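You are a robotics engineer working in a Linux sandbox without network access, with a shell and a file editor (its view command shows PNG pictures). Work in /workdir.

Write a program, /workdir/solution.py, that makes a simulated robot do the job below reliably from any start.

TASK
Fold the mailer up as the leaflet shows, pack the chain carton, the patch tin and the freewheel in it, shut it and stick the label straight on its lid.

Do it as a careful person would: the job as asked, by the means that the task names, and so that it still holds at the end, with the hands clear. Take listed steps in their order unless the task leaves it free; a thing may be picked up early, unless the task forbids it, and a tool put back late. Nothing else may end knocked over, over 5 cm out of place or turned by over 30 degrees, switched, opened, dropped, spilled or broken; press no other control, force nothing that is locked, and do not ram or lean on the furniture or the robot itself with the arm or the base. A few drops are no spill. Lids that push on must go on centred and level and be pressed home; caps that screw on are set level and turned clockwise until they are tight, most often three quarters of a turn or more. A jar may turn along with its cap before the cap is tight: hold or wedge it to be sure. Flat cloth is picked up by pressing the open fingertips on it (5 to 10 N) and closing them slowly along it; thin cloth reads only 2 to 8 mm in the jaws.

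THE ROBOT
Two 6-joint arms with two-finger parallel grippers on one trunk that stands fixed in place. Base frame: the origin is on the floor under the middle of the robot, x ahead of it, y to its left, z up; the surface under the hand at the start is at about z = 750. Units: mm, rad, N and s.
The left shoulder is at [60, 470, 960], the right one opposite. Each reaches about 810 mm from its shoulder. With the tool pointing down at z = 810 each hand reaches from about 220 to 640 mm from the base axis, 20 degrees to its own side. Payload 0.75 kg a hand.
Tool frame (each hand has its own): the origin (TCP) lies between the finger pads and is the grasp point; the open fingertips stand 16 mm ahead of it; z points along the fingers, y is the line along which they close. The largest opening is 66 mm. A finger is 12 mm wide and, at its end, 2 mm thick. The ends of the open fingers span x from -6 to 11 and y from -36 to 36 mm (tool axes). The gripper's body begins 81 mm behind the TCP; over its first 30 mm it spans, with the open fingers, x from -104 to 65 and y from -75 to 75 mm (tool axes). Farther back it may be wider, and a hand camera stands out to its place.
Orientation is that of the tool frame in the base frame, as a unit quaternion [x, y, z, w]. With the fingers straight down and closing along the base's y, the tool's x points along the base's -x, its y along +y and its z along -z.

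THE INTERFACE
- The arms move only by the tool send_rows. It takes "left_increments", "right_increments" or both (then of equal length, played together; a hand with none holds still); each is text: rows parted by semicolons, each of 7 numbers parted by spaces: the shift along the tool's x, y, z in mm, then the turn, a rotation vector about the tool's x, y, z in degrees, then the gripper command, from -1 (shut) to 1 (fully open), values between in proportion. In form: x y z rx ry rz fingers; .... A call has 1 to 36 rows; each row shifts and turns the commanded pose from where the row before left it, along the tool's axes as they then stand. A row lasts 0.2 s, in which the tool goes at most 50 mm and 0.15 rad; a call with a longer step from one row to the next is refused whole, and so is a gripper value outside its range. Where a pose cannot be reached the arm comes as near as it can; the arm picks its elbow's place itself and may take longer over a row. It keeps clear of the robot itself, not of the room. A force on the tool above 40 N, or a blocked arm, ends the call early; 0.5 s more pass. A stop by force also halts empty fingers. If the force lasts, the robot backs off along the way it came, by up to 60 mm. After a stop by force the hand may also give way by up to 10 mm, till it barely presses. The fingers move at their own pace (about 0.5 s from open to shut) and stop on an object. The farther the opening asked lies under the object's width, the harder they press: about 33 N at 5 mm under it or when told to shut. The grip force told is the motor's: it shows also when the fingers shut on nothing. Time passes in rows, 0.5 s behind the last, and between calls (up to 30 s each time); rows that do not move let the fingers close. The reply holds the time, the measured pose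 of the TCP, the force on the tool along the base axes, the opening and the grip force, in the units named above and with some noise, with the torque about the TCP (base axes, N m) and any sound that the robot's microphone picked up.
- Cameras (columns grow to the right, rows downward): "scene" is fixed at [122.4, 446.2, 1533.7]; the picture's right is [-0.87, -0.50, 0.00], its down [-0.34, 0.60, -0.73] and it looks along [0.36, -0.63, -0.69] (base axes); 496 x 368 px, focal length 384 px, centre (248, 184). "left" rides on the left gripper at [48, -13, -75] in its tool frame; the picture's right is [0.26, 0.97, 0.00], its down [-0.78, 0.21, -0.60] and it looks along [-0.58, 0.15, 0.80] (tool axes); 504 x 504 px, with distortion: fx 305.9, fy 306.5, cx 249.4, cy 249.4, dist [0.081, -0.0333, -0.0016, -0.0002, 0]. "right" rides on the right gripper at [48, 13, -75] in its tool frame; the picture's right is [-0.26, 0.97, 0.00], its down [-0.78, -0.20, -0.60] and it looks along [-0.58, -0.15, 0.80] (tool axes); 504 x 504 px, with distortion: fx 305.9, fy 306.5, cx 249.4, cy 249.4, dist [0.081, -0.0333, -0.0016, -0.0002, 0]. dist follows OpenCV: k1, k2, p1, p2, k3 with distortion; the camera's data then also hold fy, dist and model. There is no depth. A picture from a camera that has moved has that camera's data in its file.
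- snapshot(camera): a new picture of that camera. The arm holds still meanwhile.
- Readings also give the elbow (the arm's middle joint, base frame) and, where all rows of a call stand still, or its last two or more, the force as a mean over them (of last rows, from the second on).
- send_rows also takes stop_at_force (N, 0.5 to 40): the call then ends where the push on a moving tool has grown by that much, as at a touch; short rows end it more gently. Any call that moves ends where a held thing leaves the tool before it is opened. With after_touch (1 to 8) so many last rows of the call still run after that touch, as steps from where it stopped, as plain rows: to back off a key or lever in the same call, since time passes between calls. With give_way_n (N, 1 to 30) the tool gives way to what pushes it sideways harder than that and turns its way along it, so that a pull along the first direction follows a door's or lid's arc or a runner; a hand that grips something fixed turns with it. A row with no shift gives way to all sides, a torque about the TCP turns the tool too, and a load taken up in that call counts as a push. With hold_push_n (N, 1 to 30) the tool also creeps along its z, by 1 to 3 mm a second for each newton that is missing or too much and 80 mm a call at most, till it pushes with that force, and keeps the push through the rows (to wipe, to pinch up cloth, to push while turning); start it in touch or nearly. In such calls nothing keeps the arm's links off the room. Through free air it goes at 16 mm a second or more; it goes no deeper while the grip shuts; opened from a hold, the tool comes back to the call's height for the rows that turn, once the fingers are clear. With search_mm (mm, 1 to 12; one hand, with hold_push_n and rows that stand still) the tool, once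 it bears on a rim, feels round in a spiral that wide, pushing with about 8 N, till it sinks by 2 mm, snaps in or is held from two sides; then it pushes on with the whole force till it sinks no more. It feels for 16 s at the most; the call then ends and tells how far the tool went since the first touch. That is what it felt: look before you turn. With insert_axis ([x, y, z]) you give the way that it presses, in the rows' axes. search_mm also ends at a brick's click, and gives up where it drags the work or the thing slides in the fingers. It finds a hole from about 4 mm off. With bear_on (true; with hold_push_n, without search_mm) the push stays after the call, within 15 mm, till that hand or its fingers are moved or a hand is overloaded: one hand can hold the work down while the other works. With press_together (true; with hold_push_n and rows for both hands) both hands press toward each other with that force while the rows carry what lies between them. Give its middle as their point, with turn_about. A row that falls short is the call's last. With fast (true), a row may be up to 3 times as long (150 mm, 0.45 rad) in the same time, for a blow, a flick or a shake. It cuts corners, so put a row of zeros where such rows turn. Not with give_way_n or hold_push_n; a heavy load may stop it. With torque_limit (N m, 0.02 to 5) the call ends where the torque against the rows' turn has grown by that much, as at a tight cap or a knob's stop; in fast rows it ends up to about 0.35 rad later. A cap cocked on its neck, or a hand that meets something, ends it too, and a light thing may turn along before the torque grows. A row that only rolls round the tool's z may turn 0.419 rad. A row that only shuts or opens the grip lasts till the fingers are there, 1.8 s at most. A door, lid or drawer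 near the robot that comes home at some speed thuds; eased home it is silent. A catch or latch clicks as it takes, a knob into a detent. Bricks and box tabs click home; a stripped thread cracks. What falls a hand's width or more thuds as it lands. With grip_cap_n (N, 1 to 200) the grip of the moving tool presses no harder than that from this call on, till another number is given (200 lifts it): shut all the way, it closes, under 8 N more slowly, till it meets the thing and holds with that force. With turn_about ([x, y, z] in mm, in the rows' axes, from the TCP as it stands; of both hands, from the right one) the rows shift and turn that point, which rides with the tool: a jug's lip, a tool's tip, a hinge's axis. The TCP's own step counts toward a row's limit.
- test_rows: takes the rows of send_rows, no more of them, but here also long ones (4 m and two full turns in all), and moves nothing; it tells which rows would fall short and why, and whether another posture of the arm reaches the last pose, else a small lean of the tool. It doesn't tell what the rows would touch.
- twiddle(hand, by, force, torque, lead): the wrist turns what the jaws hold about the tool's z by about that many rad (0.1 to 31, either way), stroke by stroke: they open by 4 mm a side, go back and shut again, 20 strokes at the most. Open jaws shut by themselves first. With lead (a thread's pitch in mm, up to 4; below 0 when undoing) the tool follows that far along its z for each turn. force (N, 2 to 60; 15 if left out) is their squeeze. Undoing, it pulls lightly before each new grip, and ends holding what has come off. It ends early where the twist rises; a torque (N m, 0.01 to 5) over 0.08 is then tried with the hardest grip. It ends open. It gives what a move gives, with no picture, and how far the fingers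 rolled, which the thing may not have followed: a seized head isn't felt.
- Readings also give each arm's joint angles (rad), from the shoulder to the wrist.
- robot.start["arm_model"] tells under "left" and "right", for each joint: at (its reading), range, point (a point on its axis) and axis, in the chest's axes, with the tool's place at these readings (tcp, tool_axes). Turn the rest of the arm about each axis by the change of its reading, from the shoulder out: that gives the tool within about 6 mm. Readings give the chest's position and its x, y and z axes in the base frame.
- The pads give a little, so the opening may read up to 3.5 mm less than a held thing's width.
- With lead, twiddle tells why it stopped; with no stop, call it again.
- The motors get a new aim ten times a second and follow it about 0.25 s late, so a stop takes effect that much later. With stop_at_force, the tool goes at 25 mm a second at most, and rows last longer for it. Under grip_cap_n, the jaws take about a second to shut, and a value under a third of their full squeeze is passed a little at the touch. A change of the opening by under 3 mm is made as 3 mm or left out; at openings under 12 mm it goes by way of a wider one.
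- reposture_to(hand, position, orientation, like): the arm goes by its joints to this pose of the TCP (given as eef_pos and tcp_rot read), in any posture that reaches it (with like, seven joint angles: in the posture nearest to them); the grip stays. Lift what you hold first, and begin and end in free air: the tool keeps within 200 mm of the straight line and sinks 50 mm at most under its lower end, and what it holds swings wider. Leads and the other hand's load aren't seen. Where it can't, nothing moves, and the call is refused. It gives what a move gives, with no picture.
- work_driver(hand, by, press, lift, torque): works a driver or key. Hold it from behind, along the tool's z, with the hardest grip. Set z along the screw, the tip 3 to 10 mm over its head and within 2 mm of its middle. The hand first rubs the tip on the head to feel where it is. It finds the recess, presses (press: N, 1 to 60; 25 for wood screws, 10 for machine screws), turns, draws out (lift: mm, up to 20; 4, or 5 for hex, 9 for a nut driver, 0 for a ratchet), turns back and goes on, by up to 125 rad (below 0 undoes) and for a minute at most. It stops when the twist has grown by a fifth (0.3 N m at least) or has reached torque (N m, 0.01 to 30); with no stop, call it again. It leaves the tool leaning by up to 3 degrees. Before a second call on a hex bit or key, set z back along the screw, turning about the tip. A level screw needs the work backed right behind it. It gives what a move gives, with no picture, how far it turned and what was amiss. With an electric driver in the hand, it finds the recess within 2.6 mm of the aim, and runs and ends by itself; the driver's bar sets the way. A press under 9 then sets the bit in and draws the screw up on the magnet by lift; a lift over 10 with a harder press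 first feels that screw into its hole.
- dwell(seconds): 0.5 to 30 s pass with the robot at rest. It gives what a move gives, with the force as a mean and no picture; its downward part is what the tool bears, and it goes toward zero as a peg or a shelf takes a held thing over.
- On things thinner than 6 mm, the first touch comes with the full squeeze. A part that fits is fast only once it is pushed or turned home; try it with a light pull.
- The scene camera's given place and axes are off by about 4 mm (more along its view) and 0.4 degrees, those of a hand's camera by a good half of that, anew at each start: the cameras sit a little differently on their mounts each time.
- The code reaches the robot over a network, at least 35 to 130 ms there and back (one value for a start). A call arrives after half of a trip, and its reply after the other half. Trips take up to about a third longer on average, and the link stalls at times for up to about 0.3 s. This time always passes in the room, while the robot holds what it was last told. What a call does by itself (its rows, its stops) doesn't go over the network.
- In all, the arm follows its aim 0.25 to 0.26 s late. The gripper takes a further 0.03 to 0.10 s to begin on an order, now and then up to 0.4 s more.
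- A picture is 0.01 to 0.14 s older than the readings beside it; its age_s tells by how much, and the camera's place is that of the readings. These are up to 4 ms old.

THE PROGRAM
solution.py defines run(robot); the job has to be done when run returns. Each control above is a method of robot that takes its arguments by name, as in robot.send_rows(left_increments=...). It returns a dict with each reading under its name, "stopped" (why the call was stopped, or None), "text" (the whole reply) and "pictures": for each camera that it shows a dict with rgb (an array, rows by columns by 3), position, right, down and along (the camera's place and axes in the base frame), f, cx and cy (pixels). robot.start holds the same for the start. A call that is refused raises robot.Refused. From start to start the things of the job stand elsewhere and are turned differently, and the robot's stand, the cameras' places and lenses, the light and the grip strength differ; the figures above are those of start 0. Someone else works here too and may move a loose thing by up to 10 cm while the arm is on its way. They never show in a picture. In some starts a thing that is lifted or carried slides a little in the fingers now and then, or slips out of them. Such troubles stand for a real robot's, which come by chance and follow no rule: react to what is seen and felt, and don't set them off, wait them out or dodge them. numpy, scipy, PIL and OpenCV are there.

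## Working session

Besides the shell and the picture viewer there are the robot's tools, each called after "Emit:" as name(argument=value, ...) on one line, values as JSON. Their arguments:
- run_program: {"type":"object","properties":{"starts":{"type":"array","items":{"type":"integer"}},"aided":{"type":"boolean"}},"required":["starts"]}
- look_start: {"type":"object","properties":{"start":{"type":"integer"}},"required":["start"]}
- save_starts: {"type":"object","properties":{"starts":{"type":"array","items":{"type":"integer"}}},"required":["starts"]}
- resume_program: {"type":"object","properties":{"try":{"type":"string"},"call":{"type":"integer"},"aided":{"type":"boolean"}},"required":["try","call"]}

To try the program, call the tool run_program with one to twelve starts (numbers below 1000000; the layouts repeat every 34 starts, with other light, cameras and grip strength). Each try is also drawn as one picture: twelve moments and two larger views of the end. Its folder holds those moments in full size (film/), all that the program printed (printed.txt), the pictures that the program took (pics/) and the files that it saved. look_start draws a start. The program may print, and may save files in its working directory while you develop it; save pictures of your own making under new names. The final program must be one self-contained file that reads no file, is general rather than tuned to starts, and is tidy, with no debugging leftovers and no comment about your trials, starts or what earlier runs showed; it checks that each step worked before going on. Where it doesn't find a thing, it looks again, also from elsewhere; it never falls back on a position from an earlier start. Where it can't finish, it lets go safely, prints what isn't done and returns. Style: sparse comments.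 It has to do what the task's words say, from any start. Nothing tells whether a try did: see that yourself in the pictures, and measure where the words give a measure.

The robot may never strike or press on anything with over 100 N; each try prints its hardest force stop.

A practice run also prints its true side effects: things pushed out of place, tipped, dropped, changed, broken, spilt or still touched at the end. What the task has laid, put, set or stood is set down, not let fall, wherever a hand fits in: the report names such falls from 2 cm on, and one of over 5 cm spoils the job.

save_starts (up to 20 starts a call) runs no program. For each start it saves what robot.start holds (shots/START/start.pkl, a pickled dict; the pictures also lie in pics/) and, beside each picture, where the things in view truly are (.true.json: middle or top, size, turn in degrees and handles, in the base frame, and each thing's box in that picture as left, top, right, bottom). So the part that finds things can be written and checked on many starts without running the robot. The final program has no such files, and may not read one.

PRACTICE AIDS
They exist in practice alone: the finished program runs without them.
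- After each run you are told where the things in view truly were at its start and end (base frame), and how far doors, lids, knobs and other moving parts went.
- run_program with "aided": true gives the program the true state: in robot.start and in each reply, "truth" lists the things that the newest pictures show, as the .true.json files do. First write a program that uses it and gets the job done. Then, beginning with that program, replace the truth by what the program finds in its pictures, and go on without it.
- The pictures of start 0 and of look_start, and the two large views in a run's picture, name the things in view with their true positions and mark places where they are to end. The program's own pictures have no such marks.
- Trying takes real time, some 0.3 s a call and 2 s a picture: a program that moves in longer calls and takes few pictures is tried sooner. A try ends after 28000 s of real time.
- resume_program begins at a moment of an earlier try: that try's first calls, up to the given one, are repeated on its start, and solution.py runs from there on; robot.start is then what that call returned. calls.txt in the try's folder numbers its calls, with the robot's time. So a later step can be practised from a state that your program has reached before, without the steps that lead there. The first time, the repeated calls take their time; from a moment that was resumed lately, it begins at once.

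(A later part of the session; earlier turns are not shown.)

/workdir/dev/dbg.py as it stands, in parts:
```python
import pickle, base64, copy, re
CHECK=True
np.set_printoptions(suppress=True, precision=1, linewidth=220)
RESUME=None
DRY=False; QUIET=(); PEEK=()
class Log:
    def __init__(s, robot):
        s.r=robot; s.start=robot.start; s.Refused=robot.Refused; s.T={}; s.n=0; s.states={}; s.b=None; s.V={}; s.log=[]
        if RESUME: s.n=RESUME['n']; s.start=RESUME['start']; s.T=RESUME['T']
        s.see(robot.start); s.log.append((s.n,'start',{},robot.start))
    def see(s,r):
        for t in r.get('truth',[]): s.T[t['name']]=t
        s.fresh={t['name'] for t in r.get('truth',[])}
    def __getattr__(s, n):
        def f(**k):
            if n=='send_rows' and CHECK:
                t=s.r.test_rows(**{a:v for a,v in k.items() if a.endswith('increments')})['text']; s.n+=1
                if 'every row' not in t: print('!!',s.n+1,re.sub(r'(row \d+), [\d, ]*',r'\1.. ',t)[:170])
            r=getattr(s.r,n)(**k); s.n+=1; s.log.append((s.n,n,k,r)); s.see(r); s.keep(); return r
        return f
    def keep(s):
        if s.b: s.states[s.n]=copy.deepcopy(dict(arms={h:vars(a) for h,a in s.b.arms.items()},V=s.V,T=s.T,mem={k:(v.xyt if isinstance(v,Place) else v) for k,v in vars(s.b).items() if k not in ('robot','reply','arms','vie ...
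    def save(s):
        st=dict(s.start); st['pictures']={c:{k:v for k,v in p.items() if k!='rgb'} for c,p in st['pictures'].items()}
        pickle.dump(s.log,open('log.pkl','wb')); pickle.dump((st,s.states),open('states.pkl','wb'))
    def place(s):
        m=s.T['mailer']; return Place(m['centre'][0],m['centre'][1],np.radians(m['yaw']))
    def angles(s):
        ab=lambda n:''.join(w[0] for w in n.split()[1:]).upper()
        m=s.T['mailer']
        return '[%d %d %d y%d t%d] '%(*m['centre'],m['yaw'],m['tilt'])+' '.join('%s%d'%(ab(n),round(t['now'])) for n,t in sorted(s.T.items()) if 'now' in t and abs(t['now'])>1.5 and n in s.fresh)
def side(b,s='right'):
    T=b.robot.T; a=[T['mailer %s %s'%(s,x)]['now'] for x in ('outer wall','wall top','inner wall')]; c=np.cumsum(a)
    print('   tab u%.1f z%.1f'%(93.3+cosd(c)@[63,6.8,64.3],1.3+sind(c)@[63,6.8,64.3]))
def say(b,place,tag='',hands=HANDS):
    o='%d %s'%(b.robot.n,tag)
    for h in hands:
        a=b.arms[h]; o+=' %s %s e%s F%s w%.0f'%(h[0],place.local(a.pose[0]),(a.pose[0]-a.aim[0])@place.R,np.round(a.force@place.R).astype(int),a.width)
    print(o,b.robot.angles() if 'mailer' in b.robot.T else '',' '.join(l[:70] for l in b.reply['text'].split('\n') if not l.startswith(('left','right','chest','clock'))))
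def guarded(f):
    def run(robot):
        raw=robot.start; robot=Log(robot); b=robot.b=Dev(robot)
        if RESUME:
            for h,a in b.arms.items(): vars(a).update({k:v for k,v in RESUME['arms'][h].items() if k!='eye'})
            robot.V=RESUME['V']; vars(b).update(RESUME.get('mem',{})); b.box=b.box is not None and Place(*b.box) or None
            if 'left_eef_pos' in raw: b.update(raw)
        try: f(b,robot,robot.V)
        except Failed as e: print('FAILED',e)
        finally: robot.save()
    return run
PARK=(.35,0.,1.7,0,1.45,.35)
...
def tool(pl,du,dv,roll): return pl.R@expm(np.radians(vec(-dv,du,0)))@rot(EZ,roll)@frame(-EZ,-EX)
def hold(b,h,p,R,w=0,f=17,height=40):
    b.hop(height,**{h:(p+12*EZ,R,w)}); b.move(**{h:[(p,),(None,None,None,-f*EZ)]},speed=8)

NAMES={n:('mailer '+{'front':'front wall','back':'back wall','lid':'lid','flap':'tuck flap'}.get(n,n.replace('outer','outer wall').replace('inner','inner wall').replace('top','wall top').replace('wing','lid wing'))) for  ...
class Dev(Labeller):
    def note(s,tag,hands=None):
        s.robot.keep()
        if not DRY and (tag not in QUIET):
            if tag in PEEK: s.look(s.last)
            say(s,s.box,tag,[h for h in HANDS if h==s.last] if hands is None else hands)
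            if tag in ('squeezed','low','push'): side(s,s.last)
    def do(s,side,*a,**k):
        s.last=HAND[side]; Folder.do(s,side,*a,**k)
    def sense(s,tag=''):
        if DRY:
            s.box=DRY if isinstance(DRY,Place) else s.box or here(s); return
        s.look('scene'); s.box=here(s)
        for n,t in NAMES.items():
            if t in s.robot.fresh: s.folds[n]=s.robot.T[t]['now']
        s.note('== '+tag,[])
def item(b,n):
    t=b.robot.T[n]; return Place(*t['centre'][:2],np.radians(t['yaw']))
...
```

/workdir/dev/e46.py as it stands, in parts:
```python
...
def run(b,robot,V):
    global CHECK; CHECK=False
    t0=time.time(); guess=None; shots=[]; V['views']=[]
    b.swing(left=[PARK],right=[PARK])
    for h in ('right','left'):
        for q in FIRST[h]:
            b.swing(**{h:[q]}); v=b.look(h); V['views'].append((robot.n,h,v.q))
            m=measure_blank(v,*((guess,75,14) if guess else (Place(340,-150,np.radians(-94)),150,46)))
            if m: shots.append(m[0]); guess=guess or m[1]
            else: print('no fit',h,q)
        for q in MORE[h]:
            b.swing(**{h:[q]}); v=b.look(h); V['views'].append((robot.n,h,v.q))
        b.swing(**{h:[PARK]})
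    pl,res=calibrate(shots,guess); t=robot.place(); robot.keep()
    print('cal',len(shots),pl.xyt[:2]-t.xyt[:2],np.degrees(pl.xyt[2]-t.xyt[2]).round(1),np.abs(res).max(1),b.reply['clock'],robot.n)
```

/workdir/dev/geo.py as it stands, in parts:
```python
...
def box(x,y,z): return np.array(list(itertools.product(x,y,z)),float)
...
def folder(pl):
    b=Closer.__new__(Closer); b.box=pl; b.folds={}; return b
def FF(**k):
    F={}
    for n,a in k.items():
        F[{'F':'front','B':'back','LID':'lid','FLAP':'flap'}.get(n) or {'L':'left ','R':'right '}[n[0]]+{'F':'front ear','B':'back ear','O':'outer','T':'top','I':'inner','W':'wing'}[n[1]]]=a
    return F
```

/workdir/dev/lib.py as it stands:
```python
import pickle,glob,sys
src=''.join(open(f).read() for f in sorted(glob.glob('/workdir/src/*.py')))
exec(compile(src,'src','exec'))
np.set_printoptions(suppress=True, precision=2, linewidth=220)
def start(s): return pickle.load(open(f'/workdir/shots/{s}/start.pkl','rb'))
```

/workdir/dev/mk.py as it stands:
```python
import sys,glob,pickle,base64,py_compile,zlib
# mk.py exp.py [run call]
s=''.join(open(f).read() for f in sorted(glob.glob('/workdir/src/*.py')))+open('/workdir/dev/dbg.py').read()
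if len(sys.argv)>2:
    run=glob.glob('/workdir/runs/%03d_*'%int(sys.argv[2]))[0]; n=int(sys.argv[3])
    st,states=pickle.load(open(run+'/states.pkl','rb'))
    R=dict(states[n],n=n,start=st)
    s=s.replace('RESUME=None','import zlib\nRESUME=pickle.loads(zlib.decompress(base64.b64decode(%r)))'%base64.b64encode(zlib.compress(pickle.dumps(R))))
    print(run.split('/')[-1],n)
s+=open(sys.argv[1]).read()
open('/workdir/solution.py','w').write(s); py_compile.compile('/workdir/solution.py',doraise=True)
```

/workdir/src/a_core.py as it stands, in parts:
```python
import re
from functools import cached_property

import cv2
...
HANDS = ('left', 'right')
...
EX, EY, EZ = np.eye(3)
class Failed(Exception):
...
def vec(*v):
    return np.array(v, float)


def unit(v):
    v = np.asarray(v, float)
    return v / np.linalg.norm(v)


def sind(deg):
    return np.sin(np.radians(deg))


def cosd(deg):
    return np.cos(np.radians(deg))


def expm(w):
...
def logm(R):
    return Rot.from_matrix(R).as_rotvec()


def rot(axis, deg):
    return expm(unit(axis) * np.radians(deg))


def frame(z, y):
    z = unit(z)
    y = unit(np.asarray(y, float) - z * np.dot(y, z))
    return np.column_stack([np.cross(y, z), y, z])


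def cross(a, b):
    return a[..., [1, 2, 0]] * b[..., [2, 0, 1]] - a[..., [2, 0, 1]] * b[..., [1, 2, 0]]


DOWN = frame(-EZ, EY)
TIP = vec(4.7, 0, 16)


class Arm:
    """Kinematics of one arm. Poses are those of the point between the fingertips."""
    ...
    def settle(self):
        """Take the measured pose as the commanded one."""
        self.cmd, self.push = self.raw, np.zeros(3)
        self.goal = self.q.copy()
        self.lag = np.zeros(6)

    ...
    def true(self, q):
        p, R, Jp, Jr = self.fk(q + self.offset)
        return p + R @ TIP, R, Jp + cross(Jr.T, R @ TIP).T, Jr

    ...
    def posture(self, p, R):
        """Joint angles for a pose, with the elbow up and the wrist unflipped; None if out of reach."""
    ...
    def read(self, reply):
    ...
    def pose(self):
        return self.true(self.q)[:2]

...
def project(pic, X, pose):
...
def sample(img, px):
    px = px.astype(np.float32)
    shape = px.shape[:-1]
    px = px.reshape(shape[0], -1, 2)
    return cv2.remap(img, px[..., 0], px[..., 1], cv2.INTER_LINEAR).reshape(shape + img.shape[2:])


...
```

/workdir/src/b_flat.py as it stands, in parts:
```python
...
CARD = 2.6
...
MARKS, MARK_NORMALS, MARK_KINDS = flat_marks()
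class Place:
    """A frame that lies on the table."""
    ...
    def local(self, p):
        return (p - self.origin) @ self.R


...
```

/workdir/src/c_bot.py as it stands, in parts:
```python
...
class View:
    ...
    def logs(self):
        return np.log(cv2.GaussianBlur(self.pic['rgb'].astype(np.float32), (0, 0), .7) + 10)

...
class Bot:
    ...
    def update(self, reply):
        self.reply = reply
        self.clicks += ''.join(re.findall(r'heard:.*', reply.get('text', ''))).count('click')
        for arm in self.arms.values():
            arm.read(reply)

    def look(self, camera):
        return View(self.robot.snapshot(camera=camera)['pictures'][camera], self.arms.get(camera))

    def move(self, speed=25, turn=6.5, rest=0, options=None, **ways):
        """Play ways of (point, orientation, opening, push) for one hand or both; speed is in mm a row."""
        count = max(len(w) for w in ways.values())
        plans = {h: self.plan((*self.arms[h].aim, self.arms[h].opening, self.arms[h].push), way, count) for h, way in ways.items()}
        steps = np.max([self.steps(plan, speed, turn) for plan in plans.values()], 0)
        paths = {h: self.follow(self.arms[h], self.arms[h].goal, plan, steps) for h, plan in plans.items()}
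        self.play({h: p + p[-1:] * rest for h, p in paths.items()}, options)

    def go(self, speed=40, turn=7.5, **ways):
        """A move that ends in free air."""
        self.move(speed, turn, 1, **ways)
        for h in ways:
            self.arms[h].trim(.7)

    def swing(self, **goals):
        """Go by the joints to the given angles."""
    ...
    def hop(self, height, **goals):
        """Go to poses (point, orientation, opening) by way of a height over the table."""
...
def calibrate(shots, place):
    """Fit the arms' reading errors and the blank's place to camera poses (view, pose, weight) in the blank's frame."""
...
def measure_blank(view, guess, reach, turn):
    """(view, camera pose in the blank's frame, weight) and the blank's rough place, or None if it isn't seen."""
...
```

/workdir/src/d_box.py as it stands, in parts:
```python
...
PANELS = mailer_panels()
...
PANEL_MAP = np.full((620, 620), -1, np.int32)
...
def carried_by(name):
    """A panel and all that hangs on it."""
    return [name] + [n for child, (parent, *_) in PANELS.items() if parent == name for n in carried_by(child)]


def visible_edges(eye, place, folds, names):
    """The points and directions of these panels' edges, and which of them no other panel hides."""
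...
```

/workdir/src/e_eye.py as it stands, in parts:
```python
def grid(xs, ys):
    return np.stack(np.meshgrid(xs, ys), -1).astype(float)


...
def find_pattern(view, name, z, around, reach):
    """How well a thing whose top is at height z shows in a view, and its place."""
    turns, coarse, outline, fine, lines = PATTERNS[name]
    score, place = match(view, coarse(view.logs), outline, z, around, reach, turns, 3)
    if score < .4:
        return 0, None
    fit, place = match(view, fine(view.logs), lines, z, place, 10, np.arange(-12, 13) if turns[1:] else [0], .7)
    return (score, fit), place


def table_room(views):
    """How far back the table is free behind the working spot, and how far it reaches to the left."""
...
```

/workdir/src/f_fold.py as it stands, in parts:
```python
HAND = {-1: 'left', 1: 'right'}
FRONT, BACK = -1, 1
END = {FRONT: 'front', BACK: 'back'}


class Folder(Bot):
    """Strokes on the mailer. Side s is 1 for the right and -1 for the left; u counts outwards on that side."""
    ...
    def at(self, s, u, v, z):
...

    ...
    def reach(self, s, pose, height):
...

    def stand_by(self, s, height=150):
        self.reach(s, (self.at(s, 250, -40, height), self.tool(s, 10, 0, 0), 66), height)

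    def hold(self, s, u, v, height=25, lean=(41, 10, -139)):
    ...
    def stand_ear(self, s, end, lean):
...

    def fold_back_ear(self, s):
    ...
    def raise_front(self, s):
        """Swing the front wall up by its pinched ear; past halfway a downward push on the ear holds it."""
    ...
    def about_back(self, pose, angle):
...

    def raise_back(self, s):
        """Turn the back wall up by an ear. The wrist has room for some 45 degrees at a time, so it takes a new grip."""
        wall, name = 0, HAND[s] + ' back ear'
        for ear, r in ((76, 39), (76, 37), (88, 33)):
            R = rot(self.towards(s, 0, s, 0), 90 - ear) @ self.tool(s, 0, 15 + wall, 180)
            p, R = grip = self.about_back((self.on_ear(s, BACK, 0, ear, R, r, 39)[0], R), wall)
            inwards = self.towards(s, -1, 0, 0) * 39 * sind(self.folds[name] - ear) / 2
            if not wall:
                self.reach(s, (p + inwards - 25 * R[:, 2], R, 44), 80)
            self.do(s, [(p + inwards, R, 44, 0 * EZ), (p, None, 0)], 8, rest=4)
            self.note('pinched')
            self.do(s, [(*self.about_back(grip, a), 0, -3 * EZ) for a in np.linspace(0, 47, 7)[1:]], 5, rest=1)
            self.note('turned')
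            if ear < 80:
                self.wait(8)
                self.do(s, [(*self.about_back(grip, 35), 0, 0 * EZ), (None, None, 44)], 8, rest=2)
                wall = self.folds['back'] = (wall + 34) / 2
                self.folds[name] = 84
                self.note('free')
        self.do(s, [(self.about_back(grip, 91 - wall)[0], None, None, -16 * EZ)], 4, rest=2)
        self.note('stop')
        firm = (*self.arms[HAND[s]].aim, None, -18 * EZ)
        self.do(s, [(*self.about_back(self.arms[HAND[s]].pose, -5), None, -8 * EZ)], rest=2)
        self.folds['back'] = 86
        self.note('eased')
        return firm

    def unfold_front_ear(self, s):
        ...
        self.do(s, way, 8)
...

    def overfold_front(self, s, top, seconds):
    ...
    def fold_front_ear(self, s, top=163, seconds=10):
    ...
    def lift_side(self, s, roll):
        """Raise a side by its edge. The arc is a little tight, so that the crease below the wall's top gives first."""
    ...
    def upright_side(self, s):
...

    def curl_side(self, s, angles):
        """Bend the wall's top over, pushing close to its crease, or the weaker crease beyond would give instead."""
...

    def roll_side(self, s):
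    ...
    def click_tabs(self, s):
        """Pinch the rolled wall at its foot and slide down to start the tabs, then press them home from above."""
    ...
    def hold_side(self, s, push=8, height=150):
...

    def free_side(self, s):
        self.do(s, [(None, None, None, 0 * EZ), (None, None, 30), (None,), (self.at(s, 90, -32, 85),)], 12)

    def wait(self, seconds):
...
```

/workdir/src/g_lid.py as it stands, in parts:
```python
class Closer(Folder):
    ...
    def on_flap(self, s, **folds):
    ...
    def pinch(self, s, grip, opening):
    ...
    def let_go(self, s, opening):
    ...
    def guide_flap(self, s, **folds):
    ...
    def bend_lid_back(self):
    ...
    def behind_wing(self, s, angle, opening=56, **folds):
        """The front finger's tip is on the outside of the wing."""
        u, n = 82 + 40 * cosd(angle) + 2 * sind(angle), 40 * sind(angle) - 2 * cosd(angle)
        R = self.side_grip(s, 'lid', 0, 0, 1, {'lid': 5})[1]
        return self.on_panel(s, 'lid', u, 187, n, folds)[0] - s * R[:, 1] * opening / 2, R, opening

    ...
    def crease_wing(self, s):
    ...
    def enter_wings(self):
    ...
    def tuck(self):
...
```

```bash
cd /workdir; python - <<'E'
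s=open('src/e_eye.py').read()
s=s.replace("    return (score, fit), place\n","    return score + fit, place\n")
s+='''

class Edges:
    """Scores how well an outline in the room lies on the edges in a view."""

    def __init__(self, view, blur=1.0):
        self.pic, self.pose = view.pic, view.pose
        blue, warmth = view.logs[..., 2], view.logs[..., 0] - view.logs[..., 2]
        hand = ((warmth < .2) & (blue < np.log(105))).astype(np.uint8)
        hand = cv2.dilate(cv2.morphologyEx(hand, cv2.MORPH_OPEN, np.ones((7, 7), np.uint8)), np.ones((7, 7), np.uint8))
        self.usable = (view.free * (1 - hand)).astype(np.float32)
        self.slopes = np.dstack([g for x in (blue, 1.5 * warmth) for g in np.gradient(cv2.GaussianBlur(x, (0, 0), blur))]) * blur ** .7

    def score(self, points, along):
        """For arrays (candidate, point, xyz), the score of each point."""
        px = project(self.pic, points, self.pose)
        t = project(self.pic, points + along, self.pose) - px
        t /= np.linalg.norm(t, axis=-1, keepdims=True) + 1e-9
        g = sample(self.slopes, px)
        across = np.hypot(g[..., 0] * t[..., 0] - g[..., 1] * t[..., 1], g[..., 2] * t[..., 0] - g[..., 3] * t[..., 1])
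        lengthwise = np.hypot(g[..., 0] * t[..., 1] + g[..., 1] * t[..., 0], g[..., 2] * t[..., 1] + g[..., 3] * t[..., 0])
        return (across / (across + 2 * lengthwise + .03) - .25) * sample(self.usable, px)


def fit_place(edges, place, folds, names, reach, turn, step):
    """The mailer's best place within a reach and a turn of the given one, and the mean score of the edges in view."""
    k = int(reach / step)
    shifts = np.c_[grid(*[np.arange(-k, k + 1) * step] * 2).reshape(-1, 2), np.zeros((2 * k + 1) ** 2)]
    outlines = []
    for e in edges:
        points, along, seen = visible_edges(e.pose[0], place, folds, names)
        outlines.append((e, points[seen] - place.origin, along[seen]))
    best = -np.inf, place, 0
    for a in np.arange(-int(turn / step * 2), int(turn / step * 2) + 1) * step / 2:
        R = rot(EZ, a).T
        scores = np.hstack([e.score(place.origin + shifts[:, None] + points @ R, along @ R) for e, points, along in outlines])
        i = scores.sum(1).argmax()
        if scores[i].sum() > best[0]:
            best = scores[i].sum(), Place(*(place.xyt + [*shifts[i, :2], np.radians(a)])), scores[i].sum() / ((scores[i] != 0).sum() + 10)
    return best[1:]


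def fit_fold(edges, place, folds, name, angles):
    """The angle among these at which a panel and what hangs on it fit best."""
    scores = np.zeros(len(angles))
    for i, a in enumerate(angles):
        for e in edges:
            points, along, seen = visible_edges(e.pose[0], place, {**folds, name: a}, carried_by(name))
            scores[i] += (e.score(points[None], along)[0] * seen).sum()
    return angles[scores.argmax()], scores.max()
'''
open('src/e_eye.py','w').write(s)
s=open('src/f_fold.py').read()
s=s.replace('''    def stand_by(self, s, height=150):
        self.reach(s, (self.at(s, 250, -40, height), self.tool(s, 10, 0, 0), 66), height)
''','''    def stand_by(self, *sides, height=150):
        self.hop(height, **{HAND[s]: (*self.arms[HAND[s]].true(vec(*STAND_BY))[:2], 66) for s in sides})

    def leaning(self, s, p):
        """Fingers pointing away from the shoulder as far as it takes to reach a point on the table."""
        out = (p - self.arms[HAND[s]].points[0]) * [1, 1, 0]
        tilt = np.interp(np.linalg.norm(out), (540, 620, 700), (12, 28, 47))
        return frame(unit(out) * sind(tilt) - EZ * cosd(tilt), np.cross(EZ, out))

    def from_shoulder(self, s, p):
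        return np.linalg.norm(p[..., :2] - self.arms[HAND[s]].points[0, :2], axis=-1)
''')
s=s.replace("END = {FRONT: 'front', BACK: 'back'}\n","STAND_BY = .28, .24, 1.89, .67, 1.34, -1.15\n")
s=s.replace("        self.do(s, [(None, None, None, 0 * EZ), (None, None, 30), (None,), (self.at(s, 90, -32, 85),)], 12)\n","        self.do(s, [(None, None, None, 0 * EZ), (None, None, 30), (None,), (self.at(s, 90, -32, 85),)], 12)\n")
open('src/f_fold.py','w').write(s)
E
cat > src/h_pack.py <<'E'


# size; place in the mailer as u, v, z and turn; the grip's offset, height, width and lean
Item = namedtuple('Item', 'size spot grip')
ITEMS = {
    'patch tin': Item((70, 40, 17), (-28, 4, 0, 90), (0, 2, 40, 12)),
    'freewheel': Item((68, 68, 17), (38, 4, 0, 90), (21, 4, 9, 17)),
    'chain carton': Item((100, 52, 18), (0, -2, 17, 0), (0, 4, 52, 18))}
ITEM_VIEWS = (.58, .18, 1.7, .63, .52, 2.74), (.78, .49, 1.06, .15, 1.89, .42), (.24, .12, 1.47, .46, 1.97, .35)
EASY_REACH = 545
BLANK_POINTS = np.vstack([MARKS, np.argwhere(PANEL_MAP[::20, ::20].T >= 0) * 20 - 310])


def footprint(name, place):
    half = np.array(ITEMS[name].size[:2]) / 2
    points = grid(*(np.linspace(-h, h, 9) for h in half)).reshape(-1, 2)
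    if name == 'freewheel':
        points *= np.minimum(1, half[0] / (np.linalg.norm(points, axis=1, keepdims=True) + 1e-9))
    return place.flat(points, 0)


def clearance(name, place, obstacles):
    """How far a thing is from the nearest of some (points, margin)."""
    half, round_off = np.array(ITEMS[name].size[:2]) / 2, 34 * (name == 'freewheel')
    return min(np.linalg.norm(np.maximum(np.abs(place.local(points)[:, :2]) - half + round_off, 0), axis=1).min() - round_off - margin
               for points, margin in obstacles)


class Packer(Closer):
    def __init__(self, robot):
        super().__init__(robot)
        self.items, self.packed, self.left_edge = {}, [], None

    def survey(self):
        """Find the things that still lie on the table."""
        self.stand_by(-1, height=190)
        views, wanted = [], [name for name in ITEMS if name not in self.packed]
        for q in ITEM_VIEWS + FIRST_VIEWS['left']:
            self.swing(left=[q])
            views.append(self.look('left'))
            if len(views) >= len(ITEM_VIEWS):
                found = {name: max((find_pattern(v, name, ITEMS[name].size[2], Place(440, 130, 0), 300) for v in views), key=lambda f: f[0])
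                         for name in wanted}
                self.items = {name: place for name, (score, place) in found.items() if score > .7}
                if len(self.items) == len(wanted):
                    break
        return views

    def neighbours(self, name):
        return [(footprint(other, place), 22) for other, place in self.items.items() if other != name]

    def free_place(self, name, obstacles, on_the_way=None):
        """A place in easy reach and off the obstacles. With obstacles on the way, it is one that the thing can slide to."""
        now, best = self.items[name], (-np.inf, None)
        for x, y in grid(np.arange(300, 600, 8), np.arange(60, 380, 8)).reshape(-1, 2):
            for yaw in now.xyt[2:] if on_the_way else (0, np.pi / 2):
                place = Place(x, y, yaw)
                points = footprint(name, place)
                if self.from_shoulder(-1, place.origin) > EASY_REACH or points[:, 0].min() < 275 or points[:, 1].max() > self.left_edge - 8:
                    continue
                score = np.clip(clearance(name, place, obstacles), -8 if on_the_way else -99, 4) - np.linalg.norm(place.origin - now.origin) / 60
                if on_the_way and score > best[0]:
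                    score += 3 * min(0, *(clearance(name, Place(*xyt), on_the_way) for xyt in np.linspace(now.xyt, place.xyt, 6)[1:]))
                best = max(best, (score, place), key=lambda b: b[0])
        return best[1]

    def slide(self, name, goal):
        """Draw a thing nearer with the shut fingers on its top."""
        now = self.items[name]
        grip = unit(goal.origin - now.origin) * (17 if name == 'freewheel' else 8) + ITEMS[name].size[2] * EZ
        a, b = now.origin + grip, goal.origin + grip
        self.reach(-1, (a + 25 * EZ, self.leaning(-1, a), 0), 70)
        self.do(-1, [(a,), (None, None, None, -7 * EZ)], 8)
        self.do(-1, [(p, self.leaning(-1, p)) for p in np.linspace(a, b, 5)[1:]], 10, rest=1)
        self.note('slid')
        self.do(-1, [(None, None, None, 0 * EZ), (b + 40 * EZ,)], 15)
        self.items[name] = goal

    def item_grip(self, name, place, flip, z=0):
        offset, height, _, lean = ITEMS[name].grip
        return place((0, offset, z + height)), place.R @ rot(EY, -lean) @ frame(-EZ, flip * EY)

    def choose_grip(self, name, goal, z):
        """The turns of the thing's and the goal's frames, and the hand's way round, that take the least joint motion."""
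        arm, options = self.arms['left'], []
        turns = np.radians(np.arange(0, 360, 30 if name == 'freewheel' else 180))
        for flip in (1, -1):
            ends = []
            for place, level, tried in ((self.items[name], 0, turns), (goal, z, turns[:1] if z else turns)):
                ends.append([])
                for turn in tried:
                    p, R = self.item_grip(name, Place(*(place.xyt + [0, 0, turn])), flip, level)
                    q = [arm.posture(p + h * EZ, R) for h in (0, 100)]
                    body = p + HAND_CORNERS @ R.T
                    if q[0] is not None and q[1] is not None and (body[body[:, 2] < SLAB[1], 0] > SLAB[0]).all():
                        ends[-1].append((turn, q[0]))
            options += [(np.abs(q0 - q1).sum() + 3 * abs(q0[3]) + abs(q1[3]), a, b, flip) for a, q0 in ends[0] for b, q1 in ends[1]]
        return min(options)[1:] if options else None

    def take(self, name, turn, flip):
        """Pick a thing up after a close look; False if it is not where it was seen or does not come along."""
        arm, top, width = self.arms['left'], ITEMS[name].size[2], ITEMS[name].grip[2]
        place = Place(*(self.items[name].xyt + [0, 0, turn]))
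        p, R = self.item_grip(name, place, flip)
        self.reach(-1, (p - 70 * R[:, 2], R, 66), 110)
        score, seen = find_pattern(self.look('left'), name, top, place, 30)
        if score < .7:
            return False
        change = (seen.xyt[2] - place.xyt[2] + np.pi / 2) % np.pi - np.pi / 2
        if abs(change) > .3:
            return False
        p, R = self.item_grip(name, Place(*seen.xyt[:2], place.xyt[2] + change), flip)
        self.go(15, left=[(p + 30 * EZ, R, min(width + 20, 66))])
        self.do(-1, [(p + 6 * EZ,), (p,), (None, None, None, -3 * EZ), (None, None, 0, 0 * EZ)], 8, rest=5)
        self.note('gripped')
        if abs(arm.width - width) > 5:
            self.do(-1, [(None, None, 66), (None,), (None,), (p + 40 * EZ,)], 10)
            return False
        self.do(-1, [(p + 15 * EZ,)], 8, rest=2)
        return self.holds(name)

    def holds(self, name):
        return self.arms['left'].width > ITEMS[name].grip[2] - 6

    def put(self, name, p, rise):
        held = self.holds(name)
        if held:
            self.do(-1, [(p + 8 * EZ,), (p,), (None, None, None, -3 * EZ)], 8, rest=1)
            self.note('down')
            held = self.holds(name)
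            self.do(-1, [(None, None, ITEMS[name].grip[2] + 8, 0 * EZ), (None,), (None,), (p + rise * EZ,)], 15)
        return held

    def park(self, name, goal):
        grip = self.choose_grip(name, goal, 0)
        if not grip or not self.take(name, grip[0], grip[2]):
            return False
        p, R = self.item_grip(name, Place(*(goal.xyt + [0, 0, grip[1]])), grip[2])
        self.reach(-1, (p + 32 * EZ, R, 0), 32)
        return self.put(name, p, 40)

    def clear_table(self, spot):
        """Take the things out of the room that the folding needs."""
        flat = [(self.box.flat(BLANK_POINTS, 0), 6)]
        needed = flat + [(spot.flat(BLANK_POINTS, 0), 12), (spot.flat(vec((-150, 84), (-150, -84), (-232, 0)), 0), 24)]
        for attempt in range(10):
            missing = [name for name in ITEMS if name not in self.items]
            if missing:
                raise Failed('the %s is not to be seen' % missing[0])
            in_the_way = [name for name, place in self.items.items() if clearance(name, place, needed) < -4]
            if not in_the_way:
                return
            name = min(in_the_way, key=lambda n: self.from_shoulder(-1, self.items[n].origin))
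            others = self.neighbours(name)
            goal = self.free_place(name, needed + others)
            if not self.choose_grip(name, goal, 0):
                self.slide(name, self.free_place(name, needed + others, flat + others))
            elif self.park(name, goal) and len(in_the_way) > 1:
                self.items[name] = goal
                continue
            self.survey()
        raise Failed('the table is not cleared')

    def pack(self, name):
        u, v, z, turn = ITEMS[name].spot
        goal = Place(*self.box((u, v, 0))[:2], self.box.xyt[2] + np.radians(turn))
        grip = self.choose_grip(name, goal, z + CARD)
        if not grip:
            others = self.neighbours(name) + [(self.box.flat(grid(*[np.linspace(-1, 1, 12)] * 2).reshape(-1, 2) * [94, 58], 0), 40)]
            self.slide(name, self.free_place(name, others, others))
            return False
        if not self.take(name, grip[0], grip[2]):
            return False
        p, R = self.item_grip(name, goal, grip[2], z + CARD)
        beside = self.at(-1, 235, -20, 35)
        self.reach(-1, (beside, R, 0), 35)
        self.go(20, left=[(self.at(-1, 190, -15, 85),), (p + (82 - z) * EZ,)])
        self.note('over')
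        done = self.put(name, p, 82 - z)
        self.do(-1, [(self.at(-1, 190, -30, 100),)], 25)
        return done
E
python - <<'E'
s=open('/workdir/src/a_core.py').read()
s=s.replace("import re\nfrom functools","import re\nfrom collections import namedtuple\nfrom functools")
s=s.replace("TIP = vec(4.7, 0, 16)\n","TIP = vec(4.7, 0, 16)\nHAND_CORNERS = np.array([(x, y, z) for x, y, z in ((-120, 0, -110), (64, 0, -88), (0, 76, -90), (0, -76, -90))], float)\nSLAB = 178, 838\n")
open('/workdir/src/a_core.py','w').write(s)
s=open('/workdir/src/f_fold.py').read()
s=s.replace("STAND_BY = ","""PARK = .35, 0, 1.7, 0, 1.45, .35
FIRST_VIEWS = {
    'left': ((.79, .12, 1.96, .93, 1.02, .01), (.78, .78, .78, .32, 1.78, -.96), (1.14, .32, 1.78, -1.17, .69, -.86), (1.14, .51, 1.28, .17, 1.23, 1.03)),
    'right': ((.03, -.11, 2.16, .83, 1.47, .01), (1.17, .47, 1.31, -.73, 1.7, -.91), (1.18, .59, .99, 0, 1.37, 1.77), (.05, 0, 2.17, 1.24, .71, 1.88))}
CLOSE_VIEWS = ((.15, .33, 2.05, 1.28, .89, 2.06), (.81, .79, .95, .11, 1.36, 2.78), (1.43, .33, 1.72, -.66, .69, 2.82),
               (1.42, .43, 1.68, -.86, 1.61, -.43), (.55, .63, 1.69, 1.15, 1.1, -.43))
STAND_BY = """,1)
open('/workdir/src/f_fold.py','w').write(s)
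E
cat > src/j_job.py <<'E'


class Job(Labeller):
    def gauge(self, views, guess, reach, turn):
        """Measure the flat blank from several postures, and with it how the arms' readings are off."""
        shots, place = [], None
        for h, postures in views.items():
            for q in postures:
                self.swing(**{h: [q]})
                found = measure_blank(self.look(h), *((place, 75, 14) if place else (guess, reach, turn)))
                if found:
                    shots.append(found[0])
                    place = place or found[1]
            self.swing(**{h: [PARK]})
        if min(sum(view.arm is arm for view, _, _ in shots) for arm in self.arms.values()) < 2:
            raise Failed('the flat mailer is not to be seen')
        self.box, self.misfit = calibrate(shots, place)
        for arm in self.arms.values():
            arm.settle()

    def find_blank(self, guess):
        for q in FIRST_VIEWS['right'][1::-1] + FIRST_VIEWS['right'][2:]:
            self.swing(right=[q])
            found = measure_blank(self.look('right'), guess, 120, 30)
            if found:
                self.box = locate(found[0])
                return
        raise Failed('the flat mailer is not to be seen')

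    def draw_blank(self, spot):
        """Slide the flat blank to the spot with a fingertip of each hand."""
        for attempt in range(5):
            miss = spot.xyt - self.box.xyt
            if -4 < miss[0] < 7 and abs(miss[1]) < 9 and abs(miss[2]) < np.radians(2.5):
                return
            miss[:2] += 4 * unit(miss[:2])
            places = [Place(*(self.box.xyt + miss * f)) for f in np.linspace(0, 1, 6)]
            left = min(vec((-120, 85, 4), (-190, 0, 4), (-120, -85, 4)),
                       key=lambda p: self.from_shoulder(-1, self.box(p)) + 3 * max(290 - self.box(p)[0], 0) - p[1] / 2)
            ways = {HAND[s]: [(at(p), self.leaning(s, at(p))) for at in places] for s, p in ((-1, left), (1, vec(115, 85, 4)))}
            self.swing(left=[PARK], right=[PARK])
            self.hop(110, **{h: (way[0][0] + 20 * EZ, way[0][1], 0) for h, way in ways.items()})
            self.move(10, **{h: [way[0], (None, None, None, -7 * EZ)] for h, way in ways.items()})
            self.move(10, 3, 1, **{h: way[1:] for h, way in ways.items()})
            self.go(25, **{h: [(None, None, None, 0 * EZ), (way[-1][0] + 90 * EZ, None, 66)] for h, way in ways.items()})
            self.swing(left=[PARK], right=[PARK])
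            self.find_blank(spot)
            self.note('drawn')
        raise Failed('the flat mailer does not slide into place')

    def prepare(self):
        self.swing(left=[PARK], right=[PARK])
        self.gauge(dict(reversed(FIRST_VIEWS.items())), Place(340, -150, -np.pi / 2), 160, 50)
        back, self.left_edge = table_room(self.survey())
        self.spot = Place(min(back - 303, 365), -25, -np.pi / 2)
        self.note('room %d %d' % (back, self.left_edge))
        self.clear_table(self.spot)
        self.swing(left=[PARK])
        self.draw_blank(self.spot)
        self.swing(right=[PARK])
        self.gauge({h: CLOSE_VIEWS + (STAND_BY,) for h in HANDS}, self.box, 60, 12)
        self.note('gauged')

    def fold_ends(self):
        for s in (1, -1):
            self.fold_back_ear(s)
            self.sense(1, -1, height=100)
        self.hold(1, 20, -76, 100, (35, 10, -139))
        self.stand_ear(-1, FRONT, -20)
        self.hold(1, 30, -25, 25, (35, 10, -139))
        self.raise_front(-1)
        self.unfold_front_ear(-1)
        self.stand_by(-1, height=120)
        self.hold(1, 32, 24, 25, (25, 8, -112))
        self.sense(-1)
        self.overfold_front(-1, 156, 15)
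        self.sense(-1, height=120)
        self.hold(1, 66, 23, 25, (31, 7, -82))
        self.fold_front_ear(-1)
        self.sense(1, -1, height=120)
        self.hold(-1, 66, 23, 120, (31, 7, -82))
        self.fold_front_ear(1)
        self.sense(1, height=120)

    def fold_sides(self):
        self.lift_side(1, 180)
        self.sense(1, -1)
        self.hold(1, 45, 4, 150, (15, -15, 177))
        firm = self.raise_back(-1)
        self.do(1, [(None, None, None, 0 * EZ), (self.at(1, 52, -4, 50),), (self.at(1, 100, -20, 135),)], 15)
        self.sense(1)
        self.upright_side(1)
        self.do(-1, [firm], rest=2)
        self.curl_side(1, (-12, 15, 35, 55))
        self.do(-1, [(*self.about_back(firm, -2), None, -12 * EZ)], rest=1)
        self.curl_side(1, (75, 95))
        self.roll_side(1)
        self.click_tabs(1)
        self.folds['back'] = 90
        self.hold_side(1, 8, 80)
        self.do(-1, [(None, None, None, 0 * EZ), (None, None, 30)], rest=3)
        p, R = self.arms['left'].aim
        self.do(-1, [(p - 50 * R[:, 2],), (self.at(-1, 130, -25, 100),)], 15)
        self.sense(-1)
        self.lift_side(-1, 180)
        self.upright_side(-1)
        self.curl_side(-1, (-12, 15, 35, 55, 75, 95))
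        self.roll_side(-1)
        self.click_tabs(-1)
        self.sense(-1)
        self.bend_lid_back()
        self.free_side(1)
        self.sense(1, -1)

    def pack_all(self):
        self.survey()
        for name in ITEMS:
            for attempt in range(5):
                if name in self.items and self.pack(name):
                    break
                self.survey()
            else:
                raise Failed('the %s is not packed' % name)
            self.packed.append(name)
            del self.items[name]
            self.sense(1, -1)

    def shut(self):
        self.pinch(1, self.on_flap(1), 40)
        self.guide_flap(1, lid=8, flap=50)
        self.sense(-1)
        self.crease_wing(-1)
        self.sense(-1)
        self.pinch(-1, self.on_flap(-1), 24)
        self.let_go(1, 24)
        self.sense(1)
        self.enter_wings()
        self.tuck()
        self.sense(1, -1)
E
cat >> src/c_bot.py <<'E'


def locate(shot):
    """The blank's place from one camera pose in its frame."""
    view, (c, C), _ = shot
    p, R = view.pose
    yaw = logm(R @ C.T)[2]
    return Place(*(p - expm(EZ * yaw) @ c)[:2], yaw)
E
python - <<'E'
s=open('/workdir/dev/dbg.py').read()
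a=s.index('PARK=('); b=s.index("NAMES={")
s=s[:a]+s[b:]
a=s.index("class Dev("); b=s.index("def item(")
s=s[:a]+'''AB={n:''.join(w[0] for w in n.split()).upper() if ' ' in n else {'front':'F','back':'B','lid':'LID','flap':'FLAP'}.get(n) for n in PANELS}
AB.update({h+' '+e+' ear':h[0].upper()+e[0].upper() for h in HANDS for e in ('front','back')})
class Dev(Job):
    last='left'
    def note(s,tag,hands=None):
        s.robot.keep()
        if not DRY and (tag not in QUIET):
            if tag in PEEK: s.look(s.last)
            say(s,s.box,tag,[h for h in HANDS if h==s.last] if hands is None else hands)
            if tag in ('squeezed','low','push') and 'mailer' in s.robot.T: side(s,s.last)
    def do(s,side,*a,**k):
        s.last=HAND[side]; Folder.do(s,side,*a,**k)
    def gauge(s,*a):
        Job.gauge(s,*a)
        if 'mailer' in s.robot.T:
            s.robot.V['d']=s.box.xyt-s.robot.place().xyt; print('cal',s.robot.V['d']*[1,1,57.3],np.abs(s.misfit).max(1))
    def survey(s):
        v=Job.survey(s); print(s.robot.n,'survey',{n[:5]:(*p.xyt[:2].astype(int).tolist(),int(p.xyt[2]*57.3)) for n,p in s.items.items()}); return v
    def sense(s,*sides,height=150):
        s.stand_by(*sides,height=height)
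        if DRY: return
        for x in sides: s.look(HAND[x])
        s.robot.V.setdefault('senses',[]).append((s.robot.n,len(sides),s.box.xyt,dict(s.folds)))
        s.look('scene'); s.box=here(s)
        for n,t in NAMES.items():
            if t in s.robot.fresh: s.folds[n]=s.robot.T[t]['now']
        s.note('== t%d'%s.reply['clock'],[])
def here(b):
    t=b.robot.place().xyt; return Place(*(t+b.robot.V.get('d',0)))
'''+s[b:]
s=s.replace("mem={k:(v.xyt if isinstance(v,Place) else v) for k,v in vars(s.b).items() if k not in ('robot','reply','arms','views')}","mem={k:pk(v) for k,v in vars(s.b).items() if k not in ('robot','reply','arms','views')}")
s=s.replace("class Log:","def pk(v): return ('P',v.xyt) if isinstance(v,Place) else {k:pk(x) for k,x in v.items()} if isinstance(v,dict) else v\ndef unpk(v): return Place(*v[1]) if isinstance(v,tuple) and len(v)==2 and isinstance(v[0],str) and v[0]=='P' else {k:unpk(x) for k,x in v.items()} if isinstance(v,dict) else v\nclass Log:")
s=s.replace("vars(b).update(RESUME.get('mem',{})); b.box=b.box is not None and Place(*b.box) or None","vars(b).update(unpk(RESUME.get('mem',{})))")
s=s.replace("CHECK=True","CHECK=False")
s=s.replace("        except Failed as e: print('FAILED',e)\n","        except Failed as e:\n            import traceback; print('FAILED',robot.n,e,[f.name for f in traceback.extract_tb(e.__traceback__)][2:5])\n")
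open('/workdir/dev/dbg.py','w').write(s)
E
cat > dev/e47.py <<'E'
@guarded
def run(b,robot,V):
    b.box=DRY; b.arms['left'].goal=vec(*PARK); b.arms['right'].goal=vec(*PARK)
    b.fold_ends()
    b.fold_sides()
    b.shut()
E
python dev/mk.py dev/e47.py; for p in "365 -25" "325 -25"; do echo == $p; python dev/dry.py 19 $p; done
```

```text
== 365 -25
FAILED 10 the tabs do not click ['fold_sides', 'click_tabs']
DRY b.fold_ends() | self.reach(s, (p + 12 * EZ, self.t -> l:cam|r:rail 8 l:rail|r:cam 10
DRY b.fold_ends() | self.reach(s, (tip(start) + self.t -> l:f-|front -1
DRY b.fold_ends() | self.do(s, [(tip(a), None, None, 0 -> l:cam|r:rail 10
DRY b.fold_sides() | self.do(s, [(p,), (None, None, Non -> r:rail|right inner 4
DRY b.fold_sides() | self.do(s, [(*self.about_back(grip -> r:rail|right inner 4 l:rail|r:rail 11
DRY b.fold_sides() | self.do(s, way[2:], 6) -> r:rail|right inner -3
DRY b.fold_sides() | self.do(s, [(self.at(s, u, -4, z), -> r:rail|right inner -2
DRY b.fold_sides() | self.do(s, [(None, None, 24, 0 * E -> r:rail|right inner -7
== 325 -25
FAILED 10 the tabs do not click ['fold_sides', 'click_tabs']
DRY b.fold_ends() | self.reach(s, (p + 12 * EZ, self.t -> r:d405|slab -18 l:cam|r:rail 10 l:rail|r:cam 11
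DRY b.fold_ends() | self.do(s, [(p,), (None, None, Non -> r:d405|slab -18
DRY b.fold_ends() | self.reach(s, (tip(start) + self.t -> l:f-|front -1 l:rail|slab 2
DRY b.fold_ends() | self.do(s, [(tip(a), None, None, s -> l:rail|slab 3
DRY b.fold_ends() | self.do(s, [(tip(a), None, None, 0 -> l:rail|slab 1
DRY b.fold_sides() | self.do(s, [(p,), (None, None, Non -> r:d405|slab 2 r:rail|right inner 4
DRY b.fold_sides() | self.do(s, [(*self.about_back(grip -> r:d405|slab 2 r:rail|right inner 4 l:rail|r:rail 11
DRY b.fold_sides() | self.do(s, [(self.about_back(grip, -> l:d405|slab -9 r:d405|slab 2 r:rail|right inner 4
DRY b.fold_sides() | self.do(s, [(*self.about_back(self -> l:d405|slab -3 r:d405|slab 2 r:rail|right inner 4
DRY b.fold_sides() | self.do(-1, [firm], rest=2) -> l:d405|slab -9
DRY b.fold_sides() | self.do(-1, [(*self.about_back(fir -> l:d405|slab -5
DRY b.fold_sides() | self.do(s, [(*way[0], -4 * EZ), (* -> l:d405|slab -2 r:rail|right inner 4
DRY b.fold_sides() | self.do(s, way[2:], 6) -> r:rail|right inner -3 l:d405|slab -2
DRY b.fold_sides() | self.do(s, [(self.at(s, u, -4, z), -> l:d405|slab -2 r:rail|right inner -2
DRY b.fold_sides() | self.do(s, [(None, None, 24, 0 * E -> r:rail|right inner -7 l:d405|slab -2
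DRY b.fold_sides() | self.do(s, [(self.at(s, 88, -4, 68 -> l:d405|slab -2
```

```bash
cd /workdir; python - <<'E'
s=open('/workdir/dev/dbg.py').read()
s=s.replace("    def gauge(s,*a):","    def roll_side(s,x):\n        if DRY: s.folds.update({HAND[x]+' '+n:0 for n in ('outer','top','inner')})\n        Job.roll_side(s,x)\n        if DRY: s.clicks=2\n    def gauge(s,*a):")
open('/workdir/dev/dbg.py','w').write(s)
s=open('/workdir/src/j_job.py').read()
s=s.replace("self.hold(1, 20, -76, 100, (35, 10, -139))","self.hold(1, 20, -76, 100, (35, 12, -112))")
s=s.replace("self.hold(1, 30, -25, 25, (35, 10, -139))","self.hold(1, 30, -25, 25, (35, 10, -125))")
s=s.replace("back - 303","back - 298")
open('/workdir/src/j_job.py','w').write(s)
s=open('/workdir/src/f_fold.py').read()
s=s.replace("self.do(s, [(self.about_back(grip, 91 - wall)[0], None, None, -16 * EZ)], 4, rest=2)","R = self.about_back(grip, np.interp(self.box.origin[0], (325, 345), (39, 47)))[1]\n        self.do(s, [(self.about_back(grip, 91 - wall)[0], R, None, -16 * EZ)], 4, rest=2)")
open('/workdir/src/f_fold.py','w').write(s)
E
python dev/mk.py dev/e47.py; for p in "368 -30" "328 -20"; do echo == $p; python dev/dry.py 19 $p; done
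```

```text
== 368 -30
DRY b.fold_ends() | self.reach(s, (p + 12 * EZ, self.t -> l:cam|r:rail 7 l:rail|r:cam 10
DRY b.fold_ends() | self.reach(s, (tip(start) + self.t -> l:f-|front -1
DRY b.fold_sides() | self.do(s, [(p,), (None, None, Non -> r:rail|right inner 4
DRY b.fold_sides() | self.do(s, [(*self.about_back(grip -> r:rail|right inner 4 l:rail|r:rail 11
DRY b.shut() | self.do(s, [(*self.side_grip(s, 'l -> l:rail|left wing -1
DRY b.shut() | self.reach(1, (p - 50 * R[:, 2], R -> r:f-|flap -1 r:f-|lid -0
== 328 -20
FAILED 14 the right hand cannot reach [ 341. -122.  848.] [ 0.4  0.7  2.2  2.   1.5 -3. ] ['shut', 'enter_wings', 'let_go']
DRY b.fold_ends() | self.reach(s, (p + 12 * EZ, self.t -> l:cam|r:rail 10 l:rail|r:cam 11
DRY b.fold_ends() | self.reach(s, (tip(start) + self.t -> l:f-|front -1 l:rail|slab 3
DRY b.fold_sides() | self.do(s, [(p,), (None, None, Non -> r:rail|right inner 4
DRY b.fold_sides() | self.do(s, [(*self.about_back(grip -> r:rail|right inner 4 l:rail|r:rail 11
DRY b.fold_sides() | self.do(s, [(self.about_back(grip, -> l:d405|slab -5 r:rail|right inner 4 l:rail|r:rail 11
DRY b.fold_sides() | self.do(-1, [firm], rest=2) -> l:d405|slab -5
DRY b.shut() | self.do(s, [(*self.side_grip(s, 'l -> l:rail|left wing -1
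```

```bash
cd /workdir; sed -i 's/(325, 345), (39, 47))/(325, 350), (34, 47))/' src/f_fold.py; cat > tmp/t3.py <<'E'
exec(open('/workdir/dev/geo.py').read())
for x,y,t in ((328,-18,-93),(328,-18,-87),(328,-32,-93),(368,-32,-87),(368,-18,-93)):
    b=folder(Place(x,y,np.radians(t))); b.folds=FF(B=90,LID=8,FLAP=50); a=ARMS['right']; o=[]
    for lid in (8,36):
        for ang,back in ((-28,60),(100,0),(100,90)):
            p,R,w=b.behind_wing(1,ang,lid=lid); q,m=reach('right',p-back*R[:,2],R); o.append(np.round(q[3:],2))
    print(x,y,t,*o)
E
python tmp/t3.py
```

```text
328 -18 -93 [ 1.77  1.48 -2.82] [ 2.1   1.39 -2.93] [ 1.85  1.5  -3.  ] [ 1.8   1.5  -2.92] [ 2.15  1.45 -3.05] [ 1.88  1.54 -3.13]
328 -18 -87 [ 1.67  1.51 -2.71] [ 1.95  1.4  -2.84] [ 1.73  1.51 -2.88] [ 1.69  1.52 -2.8 ] [ 2.    1.44 -2.96] [ 1.74  1.53 -3.01]
328 -32 -93 [ 1.73  1.5  -2.83] [ 2.06  1.41 -2.94] [ 1.81  1.51 -3.  ] [ 1.75  1.51 -2.92] [ 2.12  1.47 -3.06] [ 1.83  1.55 -3.14]
368 -32 -87 [ 1.63  1.53 -2.61] [ 1.87  1.41 -2.75] [ 1.67  1.52 -2.78] [ 1.64  1.53 -2.7 ] [ 1.91  1.44 -2.87] [ 1.68  1.53 -2.91]
368 -18 -93 [ 1.74  1.47 -2.72] [ 2.03  1.36 -2.84] [ 1.82  1.48 -2.89] [ 1.77  1.48 -2.82] [ 2.08  1.41 -2.95] [ 1.84  1.51 -3.02]
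```

```bash
cd /workdir; sed -i "s/0, 0, 1, {'lid': 5})\[1\]/0, 0, 1, {'lid': 17})[1]/" src/g_lid.py; python tmp/t3.py | head -2;  sed -i "s/0, 0, 1, {'lid': 17})\[1\]/0, 0, 1, {'lid': -6})[1]/" src/g_lid.py; python tmp/t3.py | head -2
```

```text
328 -18 -93 [ 1.77  1.48 -3.03] [ 2.1   1.39 -3.14] [1.85 1.5  3.09] [ 1.8   1.49 -3.12] [2.16 1.44 3.03] [1.88 1.54 2.95]
328 -18 -87 [ 1.67  1.51 -2.91] [ 1.96  1.4  -3.04] [ 1.73  1.51 -3.08] [ 1.69  1.52 -3.01] [2.   1.44 3.12] [1.75 1.53 3.07]
328 -18 -93 [ 1.77  1.49 -2.64] [ 2.1   1.4  -2.75] [ 1.85  1.5  -2.81] [ 1.8   1.5  -2.74] [ 2.15  1.45 -2.86] [ 1.88  1.54 -2.95]
328 -18 -87 [ 1.67  1.51 -2.53] [ 1.96  1.41 -2.66] [ 1.73  1.51 -2.7 ] [ 1.69  1.52 -2.62] [ 2.    1.45 -2.77] [ 1.74  1.53 -2.83]
```

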